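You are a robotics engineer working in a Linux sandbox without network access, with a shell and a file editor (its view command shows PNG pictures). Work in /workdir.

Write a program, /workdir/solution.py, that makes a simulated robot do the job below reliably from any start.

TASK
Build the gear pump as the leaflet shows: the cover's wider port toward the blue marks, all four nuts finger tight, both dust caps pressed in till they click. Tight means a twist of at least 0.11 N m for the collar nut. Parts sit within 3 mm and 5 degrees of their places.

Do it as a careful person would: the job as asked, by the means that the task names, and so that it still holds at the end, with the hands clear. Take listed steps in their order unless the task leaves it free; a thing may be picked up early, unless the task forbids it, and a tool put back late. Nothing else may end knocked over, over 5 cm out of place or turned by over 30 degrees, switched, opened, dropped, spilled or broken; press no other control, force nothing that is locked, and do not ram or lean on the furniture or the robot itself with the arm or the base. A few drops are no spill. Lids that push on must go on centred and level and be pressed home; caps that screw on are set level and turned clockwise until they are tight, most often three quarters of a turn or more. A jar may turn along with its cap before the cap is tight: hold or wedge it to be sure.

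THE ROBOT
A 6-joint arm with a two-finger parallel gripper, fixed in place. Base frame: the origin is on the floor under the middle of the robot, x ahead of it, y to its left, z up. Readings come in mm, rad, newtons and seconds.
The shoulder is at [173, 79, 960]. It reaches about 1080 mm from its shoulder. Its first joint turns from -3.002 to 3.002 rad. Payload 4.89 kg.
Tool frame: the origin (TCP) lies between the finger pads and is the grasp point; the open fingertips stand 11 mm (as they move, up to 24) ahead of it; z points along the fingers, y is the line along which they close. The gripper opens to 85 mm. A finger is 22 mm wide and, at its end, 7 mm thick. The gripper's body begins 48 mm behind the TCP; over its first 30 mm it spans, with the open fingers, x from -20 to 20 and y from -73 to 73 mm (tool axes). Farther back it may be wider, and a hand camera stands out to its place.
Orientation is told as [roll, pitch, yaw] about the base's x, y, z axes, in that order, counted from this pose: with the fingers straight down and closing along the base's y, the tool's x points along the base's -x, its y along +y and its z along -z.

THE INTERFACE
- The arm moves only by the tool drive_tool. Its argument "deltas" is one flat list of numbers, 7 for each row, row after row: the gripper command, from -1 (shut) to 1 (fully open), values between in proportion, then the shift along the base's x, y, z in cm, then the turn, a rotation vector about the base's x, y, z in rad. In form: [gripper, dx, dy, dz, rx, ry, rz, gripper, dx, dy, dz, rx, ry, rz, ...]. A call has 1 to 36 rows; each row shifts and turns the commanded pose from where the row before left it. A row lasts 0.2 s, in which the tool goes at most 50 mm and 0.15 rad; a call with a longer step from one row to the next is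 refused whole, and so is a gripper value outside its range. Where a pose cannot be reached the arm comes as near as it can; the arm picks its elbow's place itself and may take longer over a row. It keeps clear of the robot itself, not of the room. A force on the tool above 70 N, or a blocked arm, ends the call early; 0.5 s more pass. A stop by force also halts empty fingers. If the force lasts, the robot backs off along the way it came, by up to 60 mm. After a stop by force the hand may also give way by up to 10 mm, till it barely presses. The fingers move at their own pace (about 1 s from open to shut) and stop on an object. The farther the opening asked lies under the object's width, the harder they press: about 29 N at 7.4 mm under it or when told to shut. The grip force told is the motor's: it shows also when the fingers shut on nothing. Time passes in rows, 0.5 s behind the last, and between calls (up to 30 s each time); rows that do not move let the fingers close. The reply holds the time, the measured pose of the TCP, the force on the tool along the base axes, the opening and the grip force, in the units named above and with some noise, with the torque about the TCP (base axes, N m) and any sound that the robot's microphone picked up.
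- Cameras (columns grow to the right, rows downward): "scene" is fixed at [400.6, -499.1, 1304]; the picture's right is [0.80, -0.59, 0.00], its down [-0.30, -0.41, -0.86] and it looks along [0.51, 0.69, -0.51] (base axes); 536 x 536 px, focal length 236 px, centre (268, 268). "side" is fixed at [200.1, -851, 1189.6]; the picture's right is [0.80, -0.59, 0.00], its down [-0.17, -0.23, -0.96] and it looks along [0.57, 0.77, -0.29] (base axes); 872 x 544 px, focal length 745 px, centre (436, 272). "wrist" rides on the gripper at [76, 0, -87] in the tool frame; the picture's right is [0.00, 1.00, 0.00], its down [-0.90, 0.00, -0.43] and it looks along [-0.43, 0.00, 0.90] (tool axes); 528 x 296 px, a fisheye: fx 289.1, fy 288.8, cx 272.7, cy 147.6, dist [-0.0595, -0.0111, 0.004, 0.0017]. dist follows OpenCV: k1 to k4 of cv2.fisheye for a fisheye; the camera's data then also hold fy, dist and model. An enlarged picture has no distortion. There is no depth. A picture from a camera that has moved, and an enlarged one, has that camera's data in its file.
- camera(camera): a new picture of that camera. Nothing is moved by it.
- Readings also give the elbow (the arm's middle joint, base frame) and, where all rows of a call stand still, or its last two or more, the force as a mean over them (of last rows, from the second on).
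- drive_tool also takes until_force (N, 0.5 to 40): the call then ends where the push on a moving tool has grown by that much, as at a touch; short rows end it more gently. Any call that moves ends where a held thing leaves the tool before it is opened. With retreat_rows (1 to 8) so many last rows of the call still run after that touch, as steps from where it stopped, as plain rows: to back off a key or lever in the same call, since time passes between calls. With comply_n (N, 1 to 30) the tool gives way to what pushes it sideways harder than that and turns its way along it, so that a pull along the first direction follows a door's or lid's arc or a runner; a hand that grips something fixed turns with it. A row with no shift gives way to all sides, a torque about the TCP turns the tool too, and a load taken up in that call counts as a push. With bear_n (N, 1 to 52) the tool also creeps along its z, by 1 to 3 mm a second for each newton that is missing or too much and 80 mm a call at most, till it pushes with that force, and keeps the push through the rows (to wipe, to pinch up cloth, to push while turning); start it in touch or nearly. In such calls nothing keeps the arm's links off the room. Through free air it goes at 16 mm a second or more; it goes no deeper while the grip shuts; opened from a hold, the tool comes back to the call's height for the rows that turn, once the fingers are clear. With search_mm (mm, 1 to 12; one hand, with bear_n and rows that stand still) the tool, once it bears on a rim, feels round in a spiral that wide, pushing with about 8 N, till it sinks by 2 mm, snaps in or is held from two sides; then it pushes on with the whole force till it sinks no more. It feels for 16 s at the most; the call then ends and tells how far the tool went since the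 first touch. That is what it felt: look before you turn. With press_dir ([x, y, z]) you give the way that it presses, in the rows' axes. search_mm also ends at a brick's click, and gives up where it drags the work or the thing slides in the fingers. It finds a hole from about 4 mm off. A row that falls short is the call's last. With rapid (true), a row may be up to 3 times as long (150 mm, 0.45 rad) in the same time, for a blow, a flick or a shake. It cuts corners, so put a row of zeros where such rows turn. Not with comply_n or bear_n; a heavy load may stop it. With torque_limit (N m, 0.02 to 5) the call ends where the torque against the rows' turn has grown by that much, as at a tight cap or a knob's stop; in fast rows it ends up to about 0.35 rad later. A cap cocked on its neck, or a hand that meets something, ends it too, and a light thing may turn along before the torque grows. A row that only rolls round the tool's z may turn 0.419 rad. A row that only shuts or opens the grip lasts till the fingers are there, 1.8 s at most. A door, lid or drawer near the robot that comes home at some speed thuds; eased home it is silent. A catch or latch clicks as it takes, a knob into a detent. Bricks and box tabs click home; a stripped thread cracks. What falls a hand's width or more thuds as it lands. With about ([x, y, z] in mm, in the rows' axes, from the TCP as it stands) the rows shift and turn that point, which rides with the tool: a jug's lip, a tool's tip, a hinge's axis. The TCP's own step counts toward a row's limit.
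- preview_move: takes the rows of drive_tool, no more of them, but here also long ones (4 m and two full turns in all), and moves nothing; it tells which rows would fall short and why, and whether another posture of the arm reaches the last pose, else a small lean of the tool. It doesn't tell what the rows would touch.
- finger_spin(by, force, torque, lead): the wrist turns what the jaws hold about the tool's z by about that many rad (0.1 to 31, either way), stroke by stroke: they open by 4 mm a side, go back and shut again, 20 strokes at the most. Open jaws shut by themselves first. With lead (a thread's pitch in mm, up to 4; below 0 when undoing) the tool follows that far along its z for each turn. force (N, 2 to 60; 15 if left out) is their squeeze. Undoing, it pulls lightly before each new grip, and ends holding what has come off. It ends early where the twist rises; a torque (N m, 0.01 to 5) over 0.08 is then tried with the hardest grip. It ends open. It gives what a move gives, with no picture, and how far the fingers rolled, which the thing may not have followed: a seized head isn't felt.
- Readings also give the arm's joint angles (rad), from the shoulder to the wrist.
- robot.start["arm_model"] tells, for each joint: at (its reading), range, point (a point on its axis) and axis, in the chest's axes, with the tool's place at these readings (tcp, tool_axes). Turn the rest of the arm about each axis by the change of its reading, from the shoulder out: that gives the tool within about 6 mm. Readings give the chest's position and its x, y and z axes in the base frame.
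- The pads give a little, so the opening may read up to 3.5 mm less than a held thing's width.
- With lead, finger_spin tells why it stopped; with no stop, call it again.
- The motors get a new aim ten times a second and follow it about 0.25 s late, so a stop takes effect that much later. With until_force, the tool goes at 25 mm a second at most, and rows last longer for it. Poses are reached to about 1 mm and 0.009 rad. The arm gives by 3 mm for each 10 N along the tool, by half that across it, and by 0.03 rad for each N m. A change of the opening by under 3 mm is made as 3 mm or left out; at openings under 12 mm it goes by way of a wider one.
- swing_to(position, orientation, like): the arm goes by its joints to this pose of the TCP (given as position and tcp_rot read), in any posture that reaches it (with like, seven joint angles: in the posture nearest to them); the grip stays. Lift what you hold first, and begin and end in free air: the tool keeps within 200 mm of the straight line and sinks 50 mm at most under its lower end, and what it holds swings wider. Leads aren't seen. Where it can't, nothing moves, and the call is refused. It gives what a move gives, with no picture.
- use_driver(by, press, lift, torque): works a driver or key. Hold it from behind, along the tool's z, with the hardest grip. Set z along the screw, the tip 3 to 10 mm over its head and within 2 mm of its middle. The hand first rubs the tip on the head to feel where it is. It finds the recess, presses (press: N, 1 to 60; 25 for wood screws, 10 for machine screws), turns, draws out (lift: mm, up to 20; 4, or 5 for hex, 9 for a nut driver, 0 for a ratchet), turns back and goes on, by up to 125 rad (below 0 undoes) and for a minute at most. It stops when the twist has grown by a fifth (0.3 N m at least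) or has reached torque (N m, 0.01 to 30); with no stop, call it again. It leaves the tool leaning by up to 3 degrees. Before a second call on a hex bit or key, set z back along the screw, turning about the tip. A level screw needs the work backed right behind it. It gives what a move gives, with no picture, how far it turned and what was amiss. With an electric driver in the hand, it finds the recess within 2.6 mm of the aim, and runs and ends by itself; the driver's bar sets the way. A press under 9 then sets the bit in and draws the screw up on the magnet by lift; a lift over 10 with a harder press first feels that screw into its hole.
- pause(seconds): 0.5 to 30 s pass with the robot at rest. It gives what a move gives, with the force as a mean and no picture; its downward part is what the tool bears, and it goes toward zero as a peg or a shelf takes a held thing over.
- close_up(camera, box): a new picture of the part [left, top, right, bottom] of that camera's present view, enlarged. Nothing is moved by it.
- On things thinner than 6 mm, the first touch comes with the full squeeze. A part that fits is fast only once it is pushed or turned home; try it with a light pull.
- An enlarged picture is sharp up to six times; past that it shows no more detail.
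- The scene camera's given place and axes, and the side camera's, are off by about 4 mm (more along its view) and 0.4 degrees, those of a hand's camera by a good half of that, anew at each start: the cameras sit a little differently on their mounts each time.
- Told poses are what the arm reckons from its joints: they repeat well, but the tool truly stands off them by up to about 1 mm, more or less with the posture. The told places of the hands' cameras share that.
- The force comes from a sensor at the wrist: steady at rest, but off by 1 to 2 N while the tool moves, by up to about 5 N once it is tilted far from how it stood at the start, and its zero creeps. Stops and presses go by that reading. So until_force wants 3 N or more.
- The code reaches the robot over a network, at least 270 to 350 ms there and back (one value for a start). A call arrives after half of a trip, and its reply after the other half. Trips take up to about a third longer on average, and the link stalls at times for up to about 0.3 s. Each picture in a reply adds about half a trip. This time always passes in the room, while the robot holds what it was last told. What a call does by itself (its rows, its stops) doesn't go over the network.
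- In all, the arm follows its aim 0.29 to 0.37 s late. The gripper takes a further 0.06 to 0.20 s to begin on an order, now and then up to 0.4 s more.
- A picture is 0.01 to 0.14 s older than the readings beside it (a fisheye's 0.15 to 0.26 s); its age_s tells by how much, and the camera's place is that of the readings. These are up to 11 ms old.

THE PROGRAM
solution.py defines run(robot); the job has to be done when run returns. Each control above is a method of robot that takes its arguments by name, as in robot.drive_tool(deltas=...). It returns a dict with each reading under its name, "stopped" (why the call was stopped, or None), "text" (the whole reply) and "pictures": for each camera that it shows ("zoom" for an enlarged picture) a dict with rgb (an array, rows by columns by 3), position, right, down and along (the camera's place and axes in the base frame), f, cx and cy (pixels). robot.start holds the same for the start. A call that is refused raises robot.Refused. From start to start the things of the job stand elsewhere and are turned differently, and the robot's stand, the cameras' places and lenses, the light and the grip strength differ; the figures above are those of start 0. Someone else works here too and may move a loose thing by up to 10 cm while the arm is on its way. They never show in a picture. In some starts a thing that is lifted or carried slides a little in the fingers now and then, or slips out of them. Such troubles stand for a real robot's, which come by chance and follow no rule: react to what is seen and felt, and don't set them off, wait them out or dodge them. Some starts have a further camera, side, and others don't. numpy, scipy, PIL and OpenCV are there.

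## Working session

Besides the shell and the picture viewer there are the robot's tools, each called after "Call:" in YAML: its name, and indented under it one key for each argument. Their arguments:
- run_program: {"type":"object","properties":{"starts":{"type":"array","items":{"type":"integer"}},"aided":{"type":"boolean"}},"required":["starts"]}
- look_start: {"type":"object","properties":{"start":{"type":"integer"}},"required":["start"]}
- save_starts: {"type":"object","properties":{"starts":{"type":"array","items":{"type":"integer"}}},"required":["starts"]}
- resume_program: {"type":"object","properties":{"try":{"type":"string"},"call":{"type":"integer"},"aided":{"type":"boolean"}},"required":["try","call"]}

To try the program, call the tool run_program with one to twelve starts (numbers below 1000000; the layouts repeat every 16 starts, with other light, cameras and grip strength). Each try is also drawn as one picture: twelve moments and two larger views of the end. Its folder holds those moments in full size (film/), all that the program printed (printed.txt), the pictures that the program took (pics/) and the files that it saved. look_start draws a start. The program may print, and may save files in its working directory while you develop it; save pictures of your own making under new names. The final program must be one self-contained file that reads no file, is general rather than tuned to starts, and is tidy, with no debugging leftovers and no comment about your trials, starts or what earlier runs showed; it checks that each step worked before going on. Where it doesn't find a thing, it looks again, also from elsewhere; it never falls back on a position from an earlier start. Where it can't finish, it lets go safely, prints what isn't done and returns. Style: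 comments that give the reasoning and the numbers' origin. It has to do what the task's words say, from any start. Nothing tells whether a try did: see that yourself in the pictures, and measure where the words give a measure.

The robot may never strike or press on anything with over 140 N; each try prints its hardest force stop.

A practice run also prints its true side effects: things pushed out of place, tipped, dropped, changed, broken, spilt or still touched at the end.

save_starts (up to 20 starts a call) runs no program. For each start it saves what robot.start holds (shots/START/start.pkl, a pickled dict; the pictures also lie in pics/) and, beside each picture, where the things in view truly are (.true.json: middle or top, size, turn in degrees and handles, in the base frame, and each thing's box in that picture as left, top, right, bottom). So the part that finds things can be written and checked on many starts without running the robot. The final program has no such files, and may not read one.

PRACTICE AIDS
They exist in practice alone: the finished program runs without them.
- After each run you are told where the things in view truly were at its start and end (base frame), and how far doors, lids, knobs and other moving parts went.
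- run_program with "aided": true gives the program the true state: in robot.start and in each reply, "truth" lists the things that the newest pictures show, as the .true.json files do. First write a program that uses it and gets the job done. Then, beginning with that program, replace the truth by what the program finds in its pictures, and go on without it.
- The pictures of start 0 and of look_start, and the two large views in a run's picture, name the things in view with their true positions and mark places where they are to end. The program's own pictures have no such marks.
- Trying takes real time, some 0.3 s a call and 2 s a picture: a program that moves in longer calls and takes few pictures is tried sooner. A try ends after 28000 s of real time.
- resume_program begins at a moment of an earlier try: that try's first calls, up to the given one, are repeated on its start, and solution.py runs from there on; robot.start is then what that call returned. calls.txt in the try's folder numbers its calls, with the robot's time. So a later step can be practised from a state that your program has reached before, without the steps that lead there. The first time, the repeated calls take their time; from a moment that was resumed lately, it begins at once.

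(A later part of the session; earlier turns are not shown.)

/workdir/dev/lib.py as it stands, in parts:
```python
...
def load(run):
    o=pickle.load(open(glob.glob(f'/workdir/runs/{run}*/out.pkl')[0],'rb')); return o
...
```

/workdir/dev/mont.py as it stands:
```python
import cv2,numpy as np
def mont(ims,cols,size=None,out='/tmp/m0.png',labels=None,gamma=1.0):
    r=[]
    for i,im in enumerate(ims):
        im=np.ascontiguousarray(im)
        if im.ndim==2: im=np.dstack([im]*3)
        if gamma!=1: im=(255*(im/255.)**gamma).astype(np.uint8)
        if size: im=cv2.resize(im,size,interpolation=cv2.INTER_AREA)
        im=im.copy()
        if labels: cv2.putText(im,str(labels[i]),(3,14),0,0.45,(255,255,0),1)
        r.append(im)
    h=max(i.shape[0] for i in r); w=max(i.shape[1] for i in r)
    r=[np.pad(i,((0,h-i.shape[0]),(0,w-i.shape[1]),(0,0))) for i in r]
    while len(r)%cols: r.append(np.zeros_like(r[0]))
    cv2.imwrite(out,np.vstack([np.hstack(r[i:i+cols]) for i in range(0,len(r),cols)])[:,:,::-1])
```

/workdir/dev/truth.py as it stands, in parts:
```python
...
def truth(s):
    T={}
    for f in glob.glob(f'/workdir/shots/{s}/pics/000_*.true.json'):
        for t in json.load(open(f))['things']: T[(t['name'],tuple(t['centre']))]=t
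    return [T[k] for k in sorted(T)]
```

```bash
cd /workdir && cat src/e_scene.py
```

```text
# ------------------------------------------------------------------------------------ the bench

BENCH = 740.0  # height of the bench top


class Grid:
    """Square cells over the part of the bench that the arm can reach."""
    CELL = 2.0

    def __init__(self, low, high):
        self.low, self.size = np.array(low[:2]), tuple(((high - low)[:2] / self.CELL).astype(int))

    def blank(self, kind=np.uint8):
        return np.zeros(self.size[::-1], kind)

    def cells(self, points):
        cells = np.round((points[..., :2] - self.low) / self.CELL).astype(int)
        return np.clip(cells, 0, np.array(self.size) - 1)

    def point(self, cell, z=BENCH):
        return np.r_[self.low + self.CELL * np.array(cell), z]

    def spread(self, view, image, z):
        """What a picture without distortion shows of each cell, were the bench at height z."""
        lens = np.array([[view.focal[0], 0, view.centre[0]], [0, view.focal[1], view.centre[1]], [0, 0, 1]])
        plane = np.c_[self.CELL * X, self.CELL * Y, self.point((0, 0), z) - view.eye]
        return cv2.warpPerspective(image, lens @ view.frame[:3, :3].T @ plane, self.size,
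                                   flags=cv2.INTER_NEAREST | cv2.WARP_INVERSE_MAP)


def resting(kind, rest, point, yaw):
    return pose((point[0], point[1], BENCH), turn(Z * yaw)) @ kind.rests[rest]


def yaws(kind, rest, step):
    """The turns on the bench that give different looks, so spaced that no edge moves over `step` mm."""
    period = kind.period if rest != "lying" else np.pi if kind.reversible else 2 * np.pi
    reach = length(kind.shape.half) if rest != "lying" else kind.shape.radius
    return np.linspace(0, period, max(1, int(np.ceil(period * reach / step))), endpoint=False)


def slack(kind, rest, shift, yaw):
    """The spread of a fit for a thing that rests on the bench."""
    return [shift, shift, 0.3, 0, 0, yaw if kind.period or rest == "lying" else 0]


def likeness(thing, views, solids):
    """How well a thing's silhouette fills a patch of its own colour with green all round it."""
    inner, outer = np.zeros(6), np.zeros(6)
    for view in views:
        scale = view.scale(thing.middle)
        near = [other for other in solids if length(other.middle - thing.middle) < 200]
        unknown = ~view.silhouette([block for other in near for block in other.blocks], 2 + scale)
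        ring = view.silhouette(thing.blocks, 3 + 4 * scale) & ~view.silhouette(thing.blocks, 2 + scale)
        inner += np.bincount(view.colours[view.silhouette(thing.blocks, 0) & unknown], minlength=6)
        outer += np.bincount(view.colours[ring & unknown], minlength=6)
    if inner[GREEN:].sum() < 30:  # it stands in or before a known thing, where only its edges can tell
        return 0.8
    inner, outer = inner / inner[GREEN:].sum(), outer / max(outer[GREEN:].sum(), 1)
    return max(0, 1 - inner[GREEN] - outer[GREY:].sum()) * min(1, inner[thing.kind.colour] / 0.35)


class Survey:
    """Tells from a set of pictures what lies where on the bench, the large things first."""

    def __init__(self, views, grid):
        self.views, self.grid, self.things = views, grid, []
        self.colours = [view.colours.copy() for view in views]
        self.shares = {}
        green = cv2.erode((self.share(0)[GREEN] > 0.5).astype(np.uint8), disc(8))
        self.top = grid.blank()
        if green.any():
            cv2.fillConvexPoly(self.top, cv2.convexHull(cv2.findNonZero(green)), 1)
        # No part is 130 mm wide: where so much is not green, there is the leaflet or the floor.
        self.elsewhere = cv2.morphologyEx((self.share(0)[GREEN] < 0.3).astype(np.uint8), cv2.MORPH_OPEN, disc(32))
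        for _ in range(2):  # back into the corners that the opening has rounded
            self.elsewhere = cv2.dilate(self.elsewhere, disc(7)) & (self.share(0)[GREEN] < 0.3)
        self.bench = self.top & (1 - cv2.dilate(self.elsewhere, disc(1)))

    def share(self, height):
        """For each colour and cell, the share of the pictures that show it there at that height."""
        if height not in self.shares:
            votes = np.zeros((6, *self.grid.size[::-1]), np.uint8)
            for view, colours in zip(self.views, self.colours):
                votes += self.grid.spread(view, colours, BENCH + height) == np.arange(6)[:, None, None]
            self.shares[height] = votes / np.maximum(votes[GREEN:].sum(axis=0), 1).astype(np.float32)
        return self.shares[height]

    def accept(self, thing):
        """From now on the thing's pixels are explained and speak for nothing else."""
        self.things.append(thing)
        self.shares = {}
        for view, colours in zip(self.views, self.colours):
            colours[view.silhouette(thing.blocks, 2)] = UNSEEN

    def hints(self, kind, rest, count):
        """Places and turns where a patch of the kind's size and colour stands out from the green."""
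        body = carry(kind.rests[rest], kind.shape.filling)
        layers, sizes = np.unique(np.round(body[:, 2] / 7), return_counts=True)
        height = 7 * layers[np.argmax(sizes >= 0.7 * sizes.max())]  # its lowest wide section
        body = body[np.abs(body[:, 2] - height) < 4]
        share = self.share(height)
        patches = (0.25 * share[GREY:].sum(axis=0) + 0.75 * share[kind.colour]) * self.bench
        coarse = max(1, int(kind.shape.half.min() / 11))  # cells to one: large things need less detail
        patches, cell = cv2.blur(patches, (coarse, coarse))[::coarse, ::coarse], coarse * Grid.CELL
        half = int(length(body[:, :2]).max() / cell) + 6
        best, best_yaw = np.zeros_like(patches), np.zeros_like(patches)
        for yaw in yaws(kind, rest, 9):
            inner = np.zeros((2 * half + 1,) * 2, np.float32)
            cells = np.round(body @ turn(Z * yaw).T / cell).astype(int) + half
            inner[cells[:, 1], cells[:, 0]] = 1
            inner = cv2.morphologyEx(inner, cv2.MORPH_CLOSE, disc(1))
            ring = cv2.dilate(inner, disc(5)) - cv2.dilate(inner, disc(2))
            score = cv2.filter2D(patches, -1, inner / inner.sum() - ring / ring.sum())
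            best_yaw[score > best] = yaw
            best = np.maximum(best, score)
        for _ in range(count):
            _, score, _, at = cv2.minMaxLoc(best)
            if score < 0.27:
                return
            cv2.circle(best, at, int(length(body[:, :2]).max() / cell * 0.7) + 3, 0, -1)
            yield resting(kind, rest, self.grid.point(coarse * np.array(at)), best_yaw[at[::-1]])

    def best_views(self, thing, count):
        def worth(view):
            points = carry(thing.frame, thing.shape.filling[::len(thing.shape.filling) // 60 + 1])
            seen = view.inside(view.project(points), 6) & view.unhidden(points, self.things)
            return seen.mean() ** 3 / length(view.eye - thing.middle)
        return [view for view in sorted(self.views, key=worth, reverse=True)[:count] if worth(view) > 0]

    def examine(self, kind, rest, frame, count=3):
        """The thing that best fits the pictures near a hint, from the best `count` of them."""
        views = self.best_views(Thing(kind, frame), count)
        if not views:
            return Thing(kind, frame, rest)
        return recognise(kind, rest, frame, views, 5 + kind.shape.radius / 4, self.things)

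    def find(self, wanted, rests=("standing",), count=3):
        """Accept the best fitting things, up to the wanted number of each kind."""
        found = [self.examine(kind, rest, frame, count) for kind, number in wanted.items() if number
                 for rest in rests if rest in kind.rests for frame in self.hints(kind, rest, number + 3)]
        for thing in sorted(found, key=lambda thing: -thing.support):
            if thing.support > 0.45 and wanted[thing.kind] and not any(overlap(thing, t) for t in self.things):
                wanted = {**wanted, thing.kind: wanted[thing.kind] - 1}
                self.accept(thing)

    def clutter(self, foot):
        """Corners of blocks that enclose what is no known thing, such as the leaflet and the tin."""
        def patches(mask):
            for edge in cv2.findContours(mask, cv2.RETR_EXTERNAL, cv2.CHAIN_APPROX_SIMPLE)[0]:
                corners = np.array([self.grid.point(c) for c in cv2.boxPoints(cv2.minAreaRect(edge))])
                yield corners, *sorted(np.diff(corners[:3], axis=0), key=length)

        taken = (self.share(4)[GREY:].sum(axis=0) > 0.7) * cv2.erode(self.top, disc(3))
        taken = cv2.morphologyEx(taken, cv2.MORPH_OPEN, disc(2))
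        # Few things stand taller than they are wide.
        blocks = [corners + Z * (length(short) + 8) for corners, short, _ in patches(taken * (1 - self.elsewhere))]
        for corners, short, long in patches(cv2.morphologyEx(taken * self.elsewhere, cv2.MORPH_OPEN, disc(10))):
            if length(long) < 280:
                blocks.append(corners + Z * 140)
                continue
            # Only the leaflet is this long.  It leans away from the arm and rises 1.3 mm to the mm.
            back = short / length(short) * np.sign(short @ (corners[0] - foot))
            front = corners[np.argsort(corners @ back)[:2]]
            blocks += [np.vstack([front + back * (depth - 3), front + back * (depth + 10)])
                       + Z * (15 + 1.4 * (depth + 10)) for depth in range(0, 170, 10)]
        return blocks


def overlap(thing, other):
    points = carry(inverse(other.frame) @ thing.frame, thing.shape.filling)
    return length(thing.middle - other.middle) < 8 or other.shape.contains(points).mean() > 0.15


def recognise(kind, rest, frame, views, reach, solids):
    """Search the first picture within `reach` of a pose, then fit the best finds to all pictures."""
    period = kind.period if rest != "lying" else 2 * np.pi
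    turns = yaws(kind, rest, 2.5)
    if period >= np.pi:  # a long thing's direction is known, but not which end is which
        turns = turns[np.abs(wrap(turns, np.pi)) < 0.25]
    middle = carry(frame, kind.shape.middle)
    frames = [nudged(frame, np.r_[0, 0, 0, Z * yaw], middle) for yaw in turns]
    found = [Thing(kind, frame, rest)]
    for _, frame in views[0].search(kind.shape, frames, reach, solids):
        frame, support = fit(kind.shape, frame, views, slack(kind, rest, 3, 0.08), solids)
        found.append(Thing(kind, frame, rest, support))
    best = max(found, key=lambda thing: thing.support)
    best.parts = (best.support, likeness(best, views, solids))
    best.support = np.sqrt(best.support * likeness(best, views, solids))
    return best


def room(clouds, blocks, cell, enough):
    """For each cloud of points, the mm it keeps from the blocks (at most `enough`); -1 if it touches.

    A block counts from the bench up to its highest corner, so the way straight up is as clear.
    """
    result = np.full(len(clouds), -1.0)
    low = clouds[..., :2].min(axis=(0, 1)) - enough
    size = ((clouds[..., :2].max(axis=(0, 1)) + enough - low) / cell).astype(int) + 2
    heights = np.zeros(size[::-1], np.float32)
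    for block in sorted(blocks, key=lambda block: block[:, 2].max()):
        corners = cv2.convexHull(np.round((block[:, :2] - low) / cell * 8).astype(np.int32))
        cv2.fillConvexPoly(heights, corners, float(block[:, 2].max()), shift=3)
    column, row = np.round((clouds[..., :2] - low) / cell).astype(int).transpose(2, 0, 1)
    free = clouds[..., 2].min(axis=1) > BENCH
    for step in range(int(enough / cell) + 1):
        free &= (clouds[..., 2] > heights[row, column] + 0.3 * step * cell).all(axis=1)
        result[free] = step * cell
        heights = cv2.dilate(heights, np.ones((3, 3), np.uint8) if step % 2 else disc(1))
    return result
```

```bash
cd /workdir && cat src/f_cell.py dev/x_dbg.py dev/e6.py dev/lib.py
```

```text
# ------------------------------------------------------------------- knowing the bench, moving

class Trouble(Exception):
    """A step did not go as planned; the text says what was seen or felt."""


class Cell:
    """The arm, and what it knows of the bench."""

    def __init__(self, robot):
        self.robot, self.arm = robot, Arm(robot)
        self.grid = Grid(self.arm.foot - (150, 1150, 0), self.arm.foot + 1200)
        self.fixture, self.rack, self.bench = None, None, None
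        self.loose, self.built, self.clutter = [], [], []
        self.held = None  # a thing with its pose in the tool frame
        self.surveys = 0

    def solids(self, *without):
        return [t for t in (self.fixture, self.rack, *self.built, *self.loose) if t and t not in without]

    def room(self, tools, opening, without=(), load=None, cell=1.0, enough=8):
        """The room that the hand and its load keep at each pose; -1 if they touch, -2 if out of reach."""
        tools = np.asarray(tools)
        clouds, reached = self.arm.kinematics.bulk(tools, opening)
        if load:
            points = carry(load.frame, load.shape.filling[::len(load.shape.filling) // 400 + 1])
            clouds = np.concatenate([clouds, [carry(tool, points) for tool in tools]], 1)
        blocks = self.clutter + [block for thing in self.solids(*without) for block in thing.blocks]
        result = np.full(len(tools), -2.0)
        if reached.any():
            result[reached] = room(clouds[reached], blocks, cell, enough)
        return result

    def outward(self, frame):
        return heading(frame[:3, 3] - self.arm.foot)

    def swivel(self, tool):
        """How far the hand is turned from having its camera on the side of the arm."""
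        return wrap(heading(tool[:3, 1]) - np.pi / 2 - self.outward(tool))

    def arc(self, start, end):
        """Poses between two, round the arm's foot, so that the wrist never passes its end stop."""
        def polar(tool):
            yaw = self.outward(tool) + self.swivel(tool)
            return np.r_[self.outward(tool), length((tool[:3, 3] - self.arm.foot)[:2]), tool[2, 3], yaw,
                         turn_vector(hand_axes(yaw).T @ tool[:3, :3])]
        a, b = polar(start), polar(end)
        count = int(np.ceil(max(length(end[:3, 3] - start[:3, 3]) / 36, length((b - a)[3:]) / 0.11, 1)))
        return [pose(self.arm.foot + level(p[0]) * p[1] + Z * (p[2] - BENCH), hand_axes(p[3]) @ turn(p[4:]))
                for p in np.linspace(a, b, count + 1)]

    def within_reach(self, tools):
        """The poses, each drawn toward the arm as far as it takes to reach it."""
        tools = np.array(tools)
        for _ in range(25):
            short = ~self.arm.kinematics.solve(tools)[1]
            if not short.any():
                break
            tools[short, :3, 3] -= [8 * level(self.outward(tool)) for tool in tools[short]]
        return tools

    def travel(self, goal, opening=None):
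        """Up, across at the lowest height that clears everything by 16 mm, and down to the goal."""
        arm = self.arm
        width = arm.opening if opening is None else max(opening, arm.opening)
        for lift in (0, 15, 30, 50, 75, 100, 140, 190, 250):
            height = max(arm.aim[2, 3], goal[2, 3]) + lift
            ends = [shifted(frame, Z * (height - frame[2, 3])) for frame in (arm.aim, goal)]
            path = self.within_reach(self.arc(*ends))
            if self.room(path, width, load=self.held, cell=4, enough=16).min() >= 16:
                break
        # The arm follows late and cuts corners, so it gets a row's rest at each.
        self.move(path[0], *path[:1], *path[1:], path[-1], goal, opening=opening, rest=1)

    def move(self, *goals, **options):
        if not self.arm.go(*goals, **options):
            raise Trouble(f"a move ended early: {self.arm.reply['stopped'] or 'out of reach'}")

    def vantage(self, point, distance, swivel, slant, tilt=0.0):
        """The pose that shows a point from `distance`, `slant` off the vertical."""
        yaw = heading(point - self.arm.foot) + swivel
        axes = hand_axes(yaw, tilt)
        eye = point + distance * (Z * np.cos(slant) - level(yaw) * np.sin(slant))
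        return pose(eye - axes @ self.arm.mount[:3, 3], axes)

    def overview(self):
        """Pictures of all the bench in reach, from two rings of places 480 mm over it."""
        arm, scene = self.arm, self.robot.start["pictures"]["scene"]
        scene = View(scene, arm.told(scene))

        def on_bench(point):
            pixels = scene.project(point + lattice((-120, -120, 0), (120, 120, 0), 20))
            pixels = pixels[scene.inside(pixels)].astype(int)
            return (scene.colours[pixels[:, 1], pixels[:, 0]] == GREEN).sum() > 40

        # Each new survey stands between the places of the last, to see what those had hidden.
        bearings = [a for a in (np.arange(-5, 6) + 0.5 * (self.surveys % 2)) * 0.4
                    if any(on_bench(arm.foot + level(a) * radius) for radius in (560, 850))]
        if bearings and abs(self.outward(arm.aim) - bearings[0]) > abs(self.outward(arm.aim) - bearings[-1]):
            bearings.reverse()
        self.surveys += 1
        views = []
        for radius, tilt, ring in ((440, 0.0, bearings), (690, 0.1, bearings[::-1])):
            for bearing in ring:
                axes = hand_axes(bearing, tilt)
                eye = arm.foot + level(bearing) * radius + Z * 480
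                self.travel(pose(eye - axes @ arm.mount[:3, 3], axes), opening=0)
                # Two halves, short of the corners where the fisheye shows little detail.
                views += [arm.zoom(np.array(box) * np.tile(arm.lens["rgb"].shape[1::-1], 2))
                          for box in ((0.18, 0.02, 0.55, 0.68), (0.48, 0.02, 0.85, 0.68))]
        return views

    def calibrate(self, guess):
        """Measure the fixture and how the camera truly sits on the hand, from views round the fixture."""
        arm, shape, middle = self.arm, FIXTURE.shape, guess.frame[:3, 3]
        tools = [self.vantage(middle, 270, *way) for way in (
            (-1.3, 0.3), (-0.7, 0.05, -0.3), (-0.7, 0.75, 0.4), (0, 0.3), (0.7, 0.75, 0.4), (0.7, 0.05, -0.3), (1.3, 0.3))]
        views, matches = [], []
        for tool, spare in zip(tools, self.room(tools, 0, cell=4, enough=24)):
            if spare >= 24:
                self.travel(tool)
                view = arm.picture(middle - Z * 10, 110)
                frame = view.search(shape, [guess.frame], 10, best=1)[0][1]
                frame, support = fit(shape, frame, [view], [3, 3, 3, 0.01, 0.01, 0.02])
                if support > 0.45:
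                    views.append(view)
                    matches.append(view.match(shape, frame, 0.8))
        if len(views) < 3:
            raise Trouble("the fixture is not plain to see from close by")

        def misses(state):
            for view in views:
                view.frame = view.tool @ arm.mount @ pose(state[6:9], turn(state[9:]))
            placed = nudged(guess.frame, state, middle)
            return np.concatenate([view.misses(placed, found) for view, found in zip(views, matches)])

        state, spread = np.zeros(12), np.array([5, 5, 0.3, 0, 0, 0.03, 2, 2, 2, 0.006, 0.006, 0.006])
        for tolerance in (10, 3, 1, 0.6):
            state = settle(misses, np.concatenate([m[3] for m in matches]), state, spread, tolerance)
        arm.mount = arm.mount @ pose(state[6:9], turn(state[9:]))
        return Thing(FIXTURE, nudged(guess.frame, state, middle))

    def survey(self, wanted):
        """Find the loose parts anew: `wanted` tells how many there are of each kind."""
        views = self.overview()
        if not self.fixture:
            first = Survey(views, self.grid)
            first.find({FIXTURE: 1}, count=1)
            if not first.things:
                raise Trouble("the fixture is not to be seen")
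            self.clutter = first.clutter(self.arm.foot) + first.things[0].blocks
            self.fixture = self.calibrate(first.things[0])
            for view in views:
                view.frame = view.tool @ self.arm.mount
        survey = Survey(views, self.grid)
        for thing in (self.fixture, *self.built):
            survey.accept(thing)
        survey.find({RACK: 1})
        self.rack = next((thing for thing in survey.things if thing.kind is RACK), None)
        for kind, x, foot in RACK_HOLES if self.rack else ():
            if wanted[kind] > sum(thing.kind is kind for thing in survey.things[1 + len(self.built):]):
                thing = survey.examine(kind, "standing", self.rack.frame @ pose((x, 0, foot)))
                print("rack", kind.name, thing.support)
                if thing.support > 0.3:
                    survey.accept(thing)
        for group in ((THICK, THIN, CENTRE, COVER), (DRIVE, IDLER), (NARROW, NUT, BLUE_CAP, RED_CAP), (PIN,)):
            for rests in (("standing", "lying"), ("inverted",)):
                self.loose = [thing for thing in survey.things if thing.kind.width and thing not in self.built]
                survey.find({kind: wanted[kind] - sum(t.kind is kind for t in self.loose) for kind in group}, rests)
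        self.loose = [thing for thing in survey.things if thing.kind.width and thing not in self.built]
        self.bench, self.clutter = survey.bench, survey.clutter(self.arm.foot)
import pickle,time,collections
np.set_printoptions(suppress=True,precision=2,linewidth=170)
OUT=[]; TAG=['']
_zoom=Arm.zoom
def _zoom2(self,box):
    v=_zoom(self,box); v.index=len(OUT)
    p=dict(v.picture); p['rgb']=cv2.imencode('.png',v.rgb)[1]
    OUT.append(dict(pic=p,tool=self.tool,mount=self.mount,w=self.opening,t=self.reply['time_s'])); return v
Arm.zoom=_zoom2
def dump(**kw): pickle.dump(dict(views=OUT,**kw),open('out.pkl','wb'))
def extra(r): return [l for l in r['text'].split('\n') if l.split(':')[0] not in ('time_s','position','tcp_rot','ft_force','wrist_torque','gripper_width','gripper_force','joint angles','elbow','chest position','chest axes',"joints allow a turn about the tool's z of")]
def say(tag,arm):
    r=arm.reply
    print(tag,'p',arm.tool[:3,3],'aim-p',arm.aim[:3,3]-arm.tool[:3,3],'F',arm.force,'T',r['wrist_torque'],'w',arm.opening,r['gripper_force'],'t',r['time_s'],'|',r['stopped'],'|',extra(r))
ALL=collections.Counter({PIN:2,DRIVE:1,IDLER:1,THICK:1,THIN:1,CENTRE:1,COVER:1,NARROW:2,NUT:4,BLUE_CAP:1,RED_CAP:1})
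def state(c): return dict(mount=c.arm.mount,fixture=c.fixture and c.fixture.frame,rack=c.rack and c.rack.frame,clutter=c.clutter,bench=c.bench,loose=[(t.kind.name,t.frame,t.rest,t.support) for t in c.loose])
def run(robot):
    c=Cell(robot); t0=time.process_time()
    try: c.survey(ALL)
    except Trouble as e: print('TROUBLE',e)
    finally: dump(start=robot.start,**state(c))
    have=collections.Counter(t.kind for t in c.loose)
    print('cpu',round(time.process_time()-t0),'missing',[k.name for k in (ALL-have)],'min support',sorted(round(t.support,2) for t in c.loose)[:5])
import sys,glob,pickle,time
import numpy as np
np.set_printoptions(suppress=True,precision=2,linewidth=170)
sys.path.insert(0,'/workdir/dev')
exec(compile(''.join(open(f).read() for f in sorted(glob.glob('/workdir/src/[a-y]_*.py'))),'sol','exec'))
from mont import mont
def told(pic): return pose(pic['position'],np.array([pic['right'],pic['down'],pic['along']]).T)
def draw(view,items,gamma=0.7,up=1,solids=()):
    im=(255*(view.rgb/255.)**gamma).astype(np.uint8)
    if up!=1: im=cv2.resize(im,None,fx=up,fy=up,interpolation=cv2.INTER_CUBIC)
    for shape,fr in items:
        for u in view.outline(shape,fr,solids)[1]:
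            cv2.circle(im,tuple(int(round(x*16)) for x in (u+0.5)*up-0.5),12,(255,0,255),-1,cv2.LINE_AA,4)
    return im
import collections
ALL=collections.Counter({PIN:2,DRIVE:1,IDLER:1,THICK:1,THIN:1,CENTRE:1,COVER:1,NARROW:2,NUT:4,BLUE_CAP:1,RED_CAP:1})
NAMES={'dowel pin':PIN,'drive gear':DRIVE,'idler gear':IDLER,'thick gear housing':THICK,'thin gear housing':THIN,'centre plate':CENTRE,'pump cover':COVER,'narrow gear':NARROW,'collar nut':NUT,'inlet dust cap':BLUE_CAP,'outlet dust cap':RED_CAP}
KINDS={k.name:k for k in [*ALL,RACK,FIXTURE]}
def load(run):
    o=pickle.load(open(glob.glob(f'/workdir/runs/{run}*/out.pkl')[0],'rb')); return o
def view(o,i,mount=None):
    e=o['views'][i]; p=dict(e['pic']); p['rgb']=cv2.imdecode(p['rgb'],1)
    v=View(p,e['tool'],o['mount'] if mount is None else mount,hand_boxes(e['w'])[:-3]); v.index=i; return v
def survey_views(o):
    r=[]
    for i,e in enumerate(o['views']):
        if e['tool'][2,3]<1110: break
        r.append(view(o,i))
    return r
def crop(v,items,at,r=40,size=260,solids=()):
    h=r*v.scale(at); c=v.project(at); k=size/(2*h)
    A=np.array([[k,0,size/2-k*c[0]],[0,k,size/2-k*c[1]]])
    im=cv2.warpAffine((255*(v.rgb/255.)**0.7).astype(np.uint8),A,(size,size),flags=cv2.INTER_CUBIC)
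    for shape,fr in items:
        for u in v.outline(shape,fr,solids)[1]:
            cv2.circle(im,tuple(int(round(x*16)) for x in A@np.r_[u,1]),10,(255,0,255),-1,cv2.LINE_AA,4)
    return im
def all_truth(s):
    from truth import truth
    T={}
    for k in (s%16,s%16+16,s):
        for t in truth(k): T[(t['name'],tuple(t['centre']))]=t
    return list(T.values())
class FakeRobot:
    def __init__(s,o): s.start=o['start']
def fake_cell(o):
    c=Cell(FakeRobot(o)); c.arm.mount=o['mount']
    c.fixture=Thing(FIXTURE,o['fixture']) if o['fixture'] is not None else None
    return c
```

View /workdir/start0/pics/000_side.png

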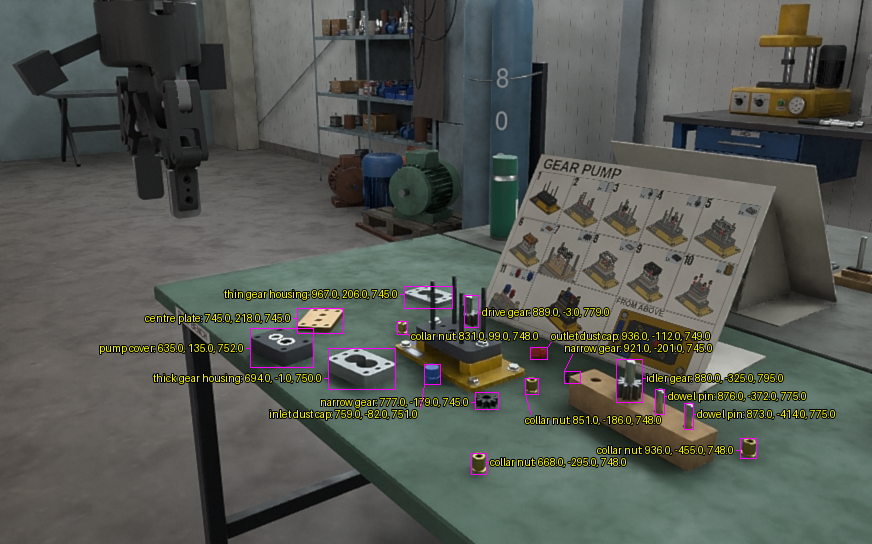

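```bash
cd /workdir && cat dev/truth.py dev/t14.py dev/e3.py dev/e4.py; ls shots | head -40; ls runs/012_start1; python3 - <<'E'
import sys; sys.path.insert(0,'dev')
from truth import truth
for t in truth(1): print(t)
E
```

```text
import json,glob,numpy as np
def truth(s):
    T={}
    for f in glob.glob(f'/workdir/shots/{s}/pics/000_*.true.json'):
        for t in json.load(open(f))['things']: T[(t['name'],tuple(t['centre']))]=t
    return [T[k] for k in sorted(T)]
from lib import *
import lib
ims=[];lab=[];maps=[]
verbose='-v' in sys.argv
for run in [a for a in sys.argv[1:] if a[0]!='-']:
    o=load(run); s=int(run.split('start')[1]); vs=survey_views(o); c=fake_cell(o)
    c.overview=lambda: vs
    cand=[]; ex=Survey.examine
    def ex2(self,*a,**k):
        t=ex(self,*a,**k); t.views=self.best_views(t,3); cand.append(t); return t
    Survey.examine=ex2; t0=time.time()
    try: c.survey(ALL)
    except Exception as e: print('EXC',repr(e))
    Survey.examine=ex
    T=all_truth(s)
    m=np.dstack([c.bench*60]*3).astype(np.uint8) if c.bench is not None else np.zeros((1175,675,3),np.uint8)
    for b in sorted(c.clutter,key=lambda b:b[:,2].max()): cv2.fillConvexPoly(m,cv2.convexHull(c.grid.cells(b).astype(np.int32)),(255,min(255,int(b[:,2].max()-740)),0))
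    for t in c.solids():
        for b in t.blocks: cv2.polylines(m,[cv2.convexHull(c.grid.cells(b).astype(np.int32))],True,(0,255,255))
    maps.append(m[1050:200:-1,100:])
    def err(t): return min([length(np.array(x['centre'])-t.middle) for x in T if NAMES[x['name']] is t.kind],default=0)
    have=collections.Counter(t.kind for t in c.loose if err(t)<5)
    print(run,'t %.0f'%(time.time()-t0),'missing',[k.name for k in ALL-have],'false',[(t.kind.name,t.rest,t.middle.round(),round(t.support,2)) for t in c.loose if err(t)>=5],'maxerr %.1f'%max([err(t) for t in c.loose if err(t)<5],default=0))
    print('   true:',' '.join('%s%s %.2f/%.2f'%(t.kind.name[:4],t.rest[0],*t.parts) for t in c.loose))
    print('   rejected:',' '.join('%s%s%s %.2f/%.2f'%(t.kind.name[:4],t.rest[0],'*' if err(t)<5 else '',*t.parts) for t in cand if t not in c.loose and t.support>0.4 and not any(t.kind is u.kind and overlap(t,u) for u in c.loose)))
    for t in cand:
        if t.views and ((t in c.loose and (err(t)>=5 or t.support<0.5)) or (t not in c.loose and t.kind in ALL-have and (t.support>0.25 or err(t)<15)) or (t.kind is FIXTURE)):
            ims.append(crop(t.views[0],[(t.shape,t.frame)],t.middle,max(t.shape.radius*1.2,25),200)); lab.append('%d %s %s %.2f'%(s,t.kind.name[:6],t.rest[:3],t.support))
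if ims: mont(ims[:40],8,labels=lab)
mont(maps,4,size=(400,590),out='/tmp/m1.png')
def run(robot):
    arm=Arm(robot); sc=robot.start['pictures']['scene']; V=View(sc,Arm.told(sc))
    a=heading(sc['along']); P=sc['position']+level(a)*480-Z*130
    for yaw,w in ((a-np.pi/2,30),(a,30),(a,85),(a,8)):
        arm.go(pose(P,hand_axes(yaw)),opening=w,rest=4)
        u=V.project(P+Z*70)
        d=robot.close_up(camera='scene',box=[float(x) for x in (*(u-65),*(u+65))])['pictures']['zoom']
        keep('hand',arm,View(d,Arm.told(d)))
    arm.go(pose([800,-30,1050],hand_axes(0)),opening=85)
    arm.go(pose([900,-60,1010],hand_axes(0,0.45)),rest=1)
    for box in ([215,120,305,210],[280,120,370,210],[190,190,280,280],[140,190,230,280]):
        robot.close_up(camera='wrist',box=box)
    dump()
def run(robot):
    arm=Arm(robot)
    truth=robot.start['truth']
    if isinstance(truth,dict): truth=truth['things']
    foot=np.array([60,0,0.])
    az=[heading(np.array(t['centre'])-foot) for t in truth]
    mid=(min(az)+max(az))/2
    grid=np.round(mid/0.4)*0.4+np.arange(-2,3)*0.4
    arm.go(shifted(arm.tool,Z*(1060-arm.tool[2,3])),opening=0)
    for r,azs in ((480,grid),(760,grid[::-1]+0.0)):
        for a in azs:
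            R=hand_axes(a); cam=foot+level(a)*r+Z*1140
            arm.go(pose(cam-R@arm.mount[:3,3],R),rest=1)
            keep('survey',arm,arm.picture())
    pins=[np.array(t['centre']) for t in truth if t['name'] in('dowel pin','idler gear')]
    P=np.mean(pins,0); P[2]=770
    a=heading(P-foot)
    for da in (-0.7,0.7):
        T=view_pose(arm,P,a+da,.35,290)
        if arm.kinematics.solve([T])[1][0]:
            arm.go(T,rest=1); keep('rack',arm,arm.picture(P,135))
    dump()
    print(len(OUT),arm.reply['time_s'])
0
1
10
1002
11
12
13
14
15
16
17
18
2
21
3
30
37
4
46
5
6
7
8
9
calls.txt
film
film.png
out.pkl
pics
printed.txt
solution.py
{'name': 'centre plate', 'centre': [618.0, 272.0, 745.0], 'size': [88.0, 58.0, 10.0], 'yaw': 60.0, 'tilt': 0, 'foot_top_z': [740.0, 750.0], 'box': [136, 315, 156, 331]}
{'name': 'collar nut', 'centre': [540.0, -342.0, 748.0], 'size': [15.0, 17.0, 17.0], 'yaw': -165.0, 'tilt': 0, 'foot_top_z': [740.0, 757.0], 'box': [277, 379, 283, 387]}
{'name': 'collar nut', 'centre': [605.0, -290.0, 748.0], 'size': [15.0, 17.0, 17.0], 'yaw': 121.0, 'tilt': 0, 'foot_top_z': [740.0, 757.0], 'box': [269, 359, 274, 366]}
{'name': 'collar nut', 'centre': [650.0, -365.0, 748.0], 'size': [15.0, 17.0, 17.0], 'yaw': 85.0, 'tilt': 0, 'foot_top_z': [740.0, 757.0]}
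{'name': 'collar nut', 'centre': [769.0, 127.0, 748.0], 'size': [15.0, 17.0, 17.0], 'yaw': 159.0, 'tilt': 0, 'foot_top_z': [740.0, 757.0]}
{'name': 'dowel pin', 'centre': [827.0, -321.0, 775.0], 'size': [8.0, 8.0, 61.0], 'yaw': -90.0, 'tilt': 0, 'foot_top_z': [745.0, 806.0]}
{'name': 'dowel pin', 'centre': [827.0, -279.0, 775.0], 'size': [8.0, 8.0, 61.0], 'yaw': -90.0, 'tilt': 0, 'foot_top_z': [745.0, 806.0]}
{'name': 'drive gear', 'centre': [694.0, -270.0, 779.0], 'size': [30.0, 29.0, 79.0], 'yaw': -158.0, 'tilt': 0, 'foot_top_z': [740.0, 819.0], 'box': [272, 327, 280, 347]}
{'name': 'idler gear', 'centre': [827.0, -231.0, 795.0], 'size': [30.0, 29.0, 59.0], 'yaw': -90.0, 'tilt': 0, 'foot_top_z': [766.0, 825.0], 'box': [275, 305, 282, 317]}
{'name': 'inlet dust cap', 'centre': [539.0, -211.0, 751.0], 'size': [23.0, 23.0, 23.0], 'yaw': -172.0, 'tilt': 0, 'foot_top_z': [740.0, 763.0], 'box': [236, 364, 244, 373]}
{'name': 'narrow gear', 'centre': [544.0, 159.0, 745.0], 'size': [30.0, 29.0, 10.0], 'yaw': -61.0, 'tilt': 0, 'foot_top_z': [740.0, 750.0], 'box': [148, 337, 157, 344]}
{'name': 'narrow gear', 'centre': [710.0, -406.0, 745.0], 'size': [30.0, 29.0, 10.0], 'yaw': 46.0, 'tilt': 0, 'foot_top_z': [740.0, 750.0], 'box': [310, 348, 318, 356]}
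{'name': 'outlet dust cap', 'centre': [796.0, -91.0, 749.0], 'size': [18.0, 18.0, 23.0], 'yaw': -68.0, 'tilt': 97, 'foot_top_z': [738.0, 759.0]}
{'name': 'pump cover', 'centre': [839.0, 307.0, 752.0], 'size': [88.0, 58.0, 24.0], 'yaw': 133.0, 'tilt': 0, 'foot_top_z': [740.0, 764.0], 'box': [167, 290, 187, 302]}
{'name': 'thick gear housing', 'centre': [568.0, 76.0, 750.0], 'size': [88.0, 58.0, 20.0], 'yaw': 4.0, 'tilt': 0, 'foot_top_z': [740.0, 760.0], 'box': [160, 330, 188, 352]}
{'name': 'thin gear housing', 'centre': [554.0, -124.0, 745.0], 'size': [88.0, 58.0, 10.0], 'yaw': -113.0, 'tilt': 0, 'foot_top_z': [740.0, 750.0], 'box': [205, 348, 233, 372]}
```

```bash
cd /workdir && python3 - <<'E'
import pickle,numpy as np
np.set_printoptions(suppress=True,precision=2,linewidth=170)
o=pickle.load(open('runs/012_start1/out.pkl','rb'))
m=o['start']['arm_model']
for k in m: print(k,m[k])
print([k for k in o['start']])
E
head -5 runs/012_start1/calls.txt | cut -c1-200; cat dev/mont.py
```

```text
at [-0.92468, -0.11362, 0.0, 1.74341, 1.63014, 1.56992, -0.92415]
range [[-2.96706, 2.96706], [-1.65806, 1.95477], [0.0, 0.0], [0.03491, 2.86234], [-1.15192, 4.76475], [-2.96706, 2.96706], [-3.05433, 3.05433]]
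point [[60.0, 0.0, 0.0], [170.2, 83.1, 0.0], [170.2, 83.1, 0.0], [36.6, 42.7, 422.3], [272.2, -269.8, 399.1], [373.6, -193.3, 399.1], [433.9, -273.1, 299.2]]
axis [[0.0, 0.0, 1.0], [0.7985, 0.6021, 0.0], [0.0, 0.0, 0.0], [0.7985, 0.6021, 0.0], [-0.7985, -0.6021, 0.0], [-0.6021, 0.7985, -0.0003], [0.0008, 0.0002, -1.0]]
slides [False, False, False, False, False, False, False]
tcp [434.0, -273.1, 157.1]
tool_axes [[-1.0, 0.0006, -0.0008], [0.0006, 1.0, 0.0002], [0.0008, 0.0002, -1.0]]
['stopped', 'text', 'time_s', 'position', 'tcp_rot', 'ft_force', 'wrist_torque', 'gripper_width', 'gripper_force', 'joint angles', 'elbow', 'chest position', 'chest axes', 'truth', 'pictures', 'arm_model']
1 3.6 s drive_tool
2 3.9 s close_up
3 4.6 s close_up
4 8.0 s drive_tool
5 8.3 s close_up
import cv2,numpy as np
def mont(ims,cols,size=None,out='/tmp/m0.png',labels=None,gamma=1.0):
    r=[]
    for i,im in enumerate(ims):
        im=np.ascontiguousarray(im)
        if im.ndim==2: im=np.dstack([im]*3)
        if gamma!=1: im=(255*(im/255.)**gamma).astype(np.uint8)
        if size: im=cv2.resize(im,size,interpolation=cv2.INTER_AREA)
        im=im.copy()
        if labels: cv2.putText(im,str(labels[i]),(3,14),0,0.45,(255,255,0),1)
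        r.append(im)
    h=max(i.shape[0] for i in r); w=max(i.shape[1] for i in r)
    r=[np.pad(i,((0,h-i.shape[0]),(0,w-i.shape[1]),(0,0))) for i in r]
    while len(r)%cols: r.append(np.zeros_like(r[0]))
    cv2.imwrite(out,np.vstack([np.hstack(r[i:i+cols]) for i in range(0,len(r),cols)])[:,:,::-1])
```

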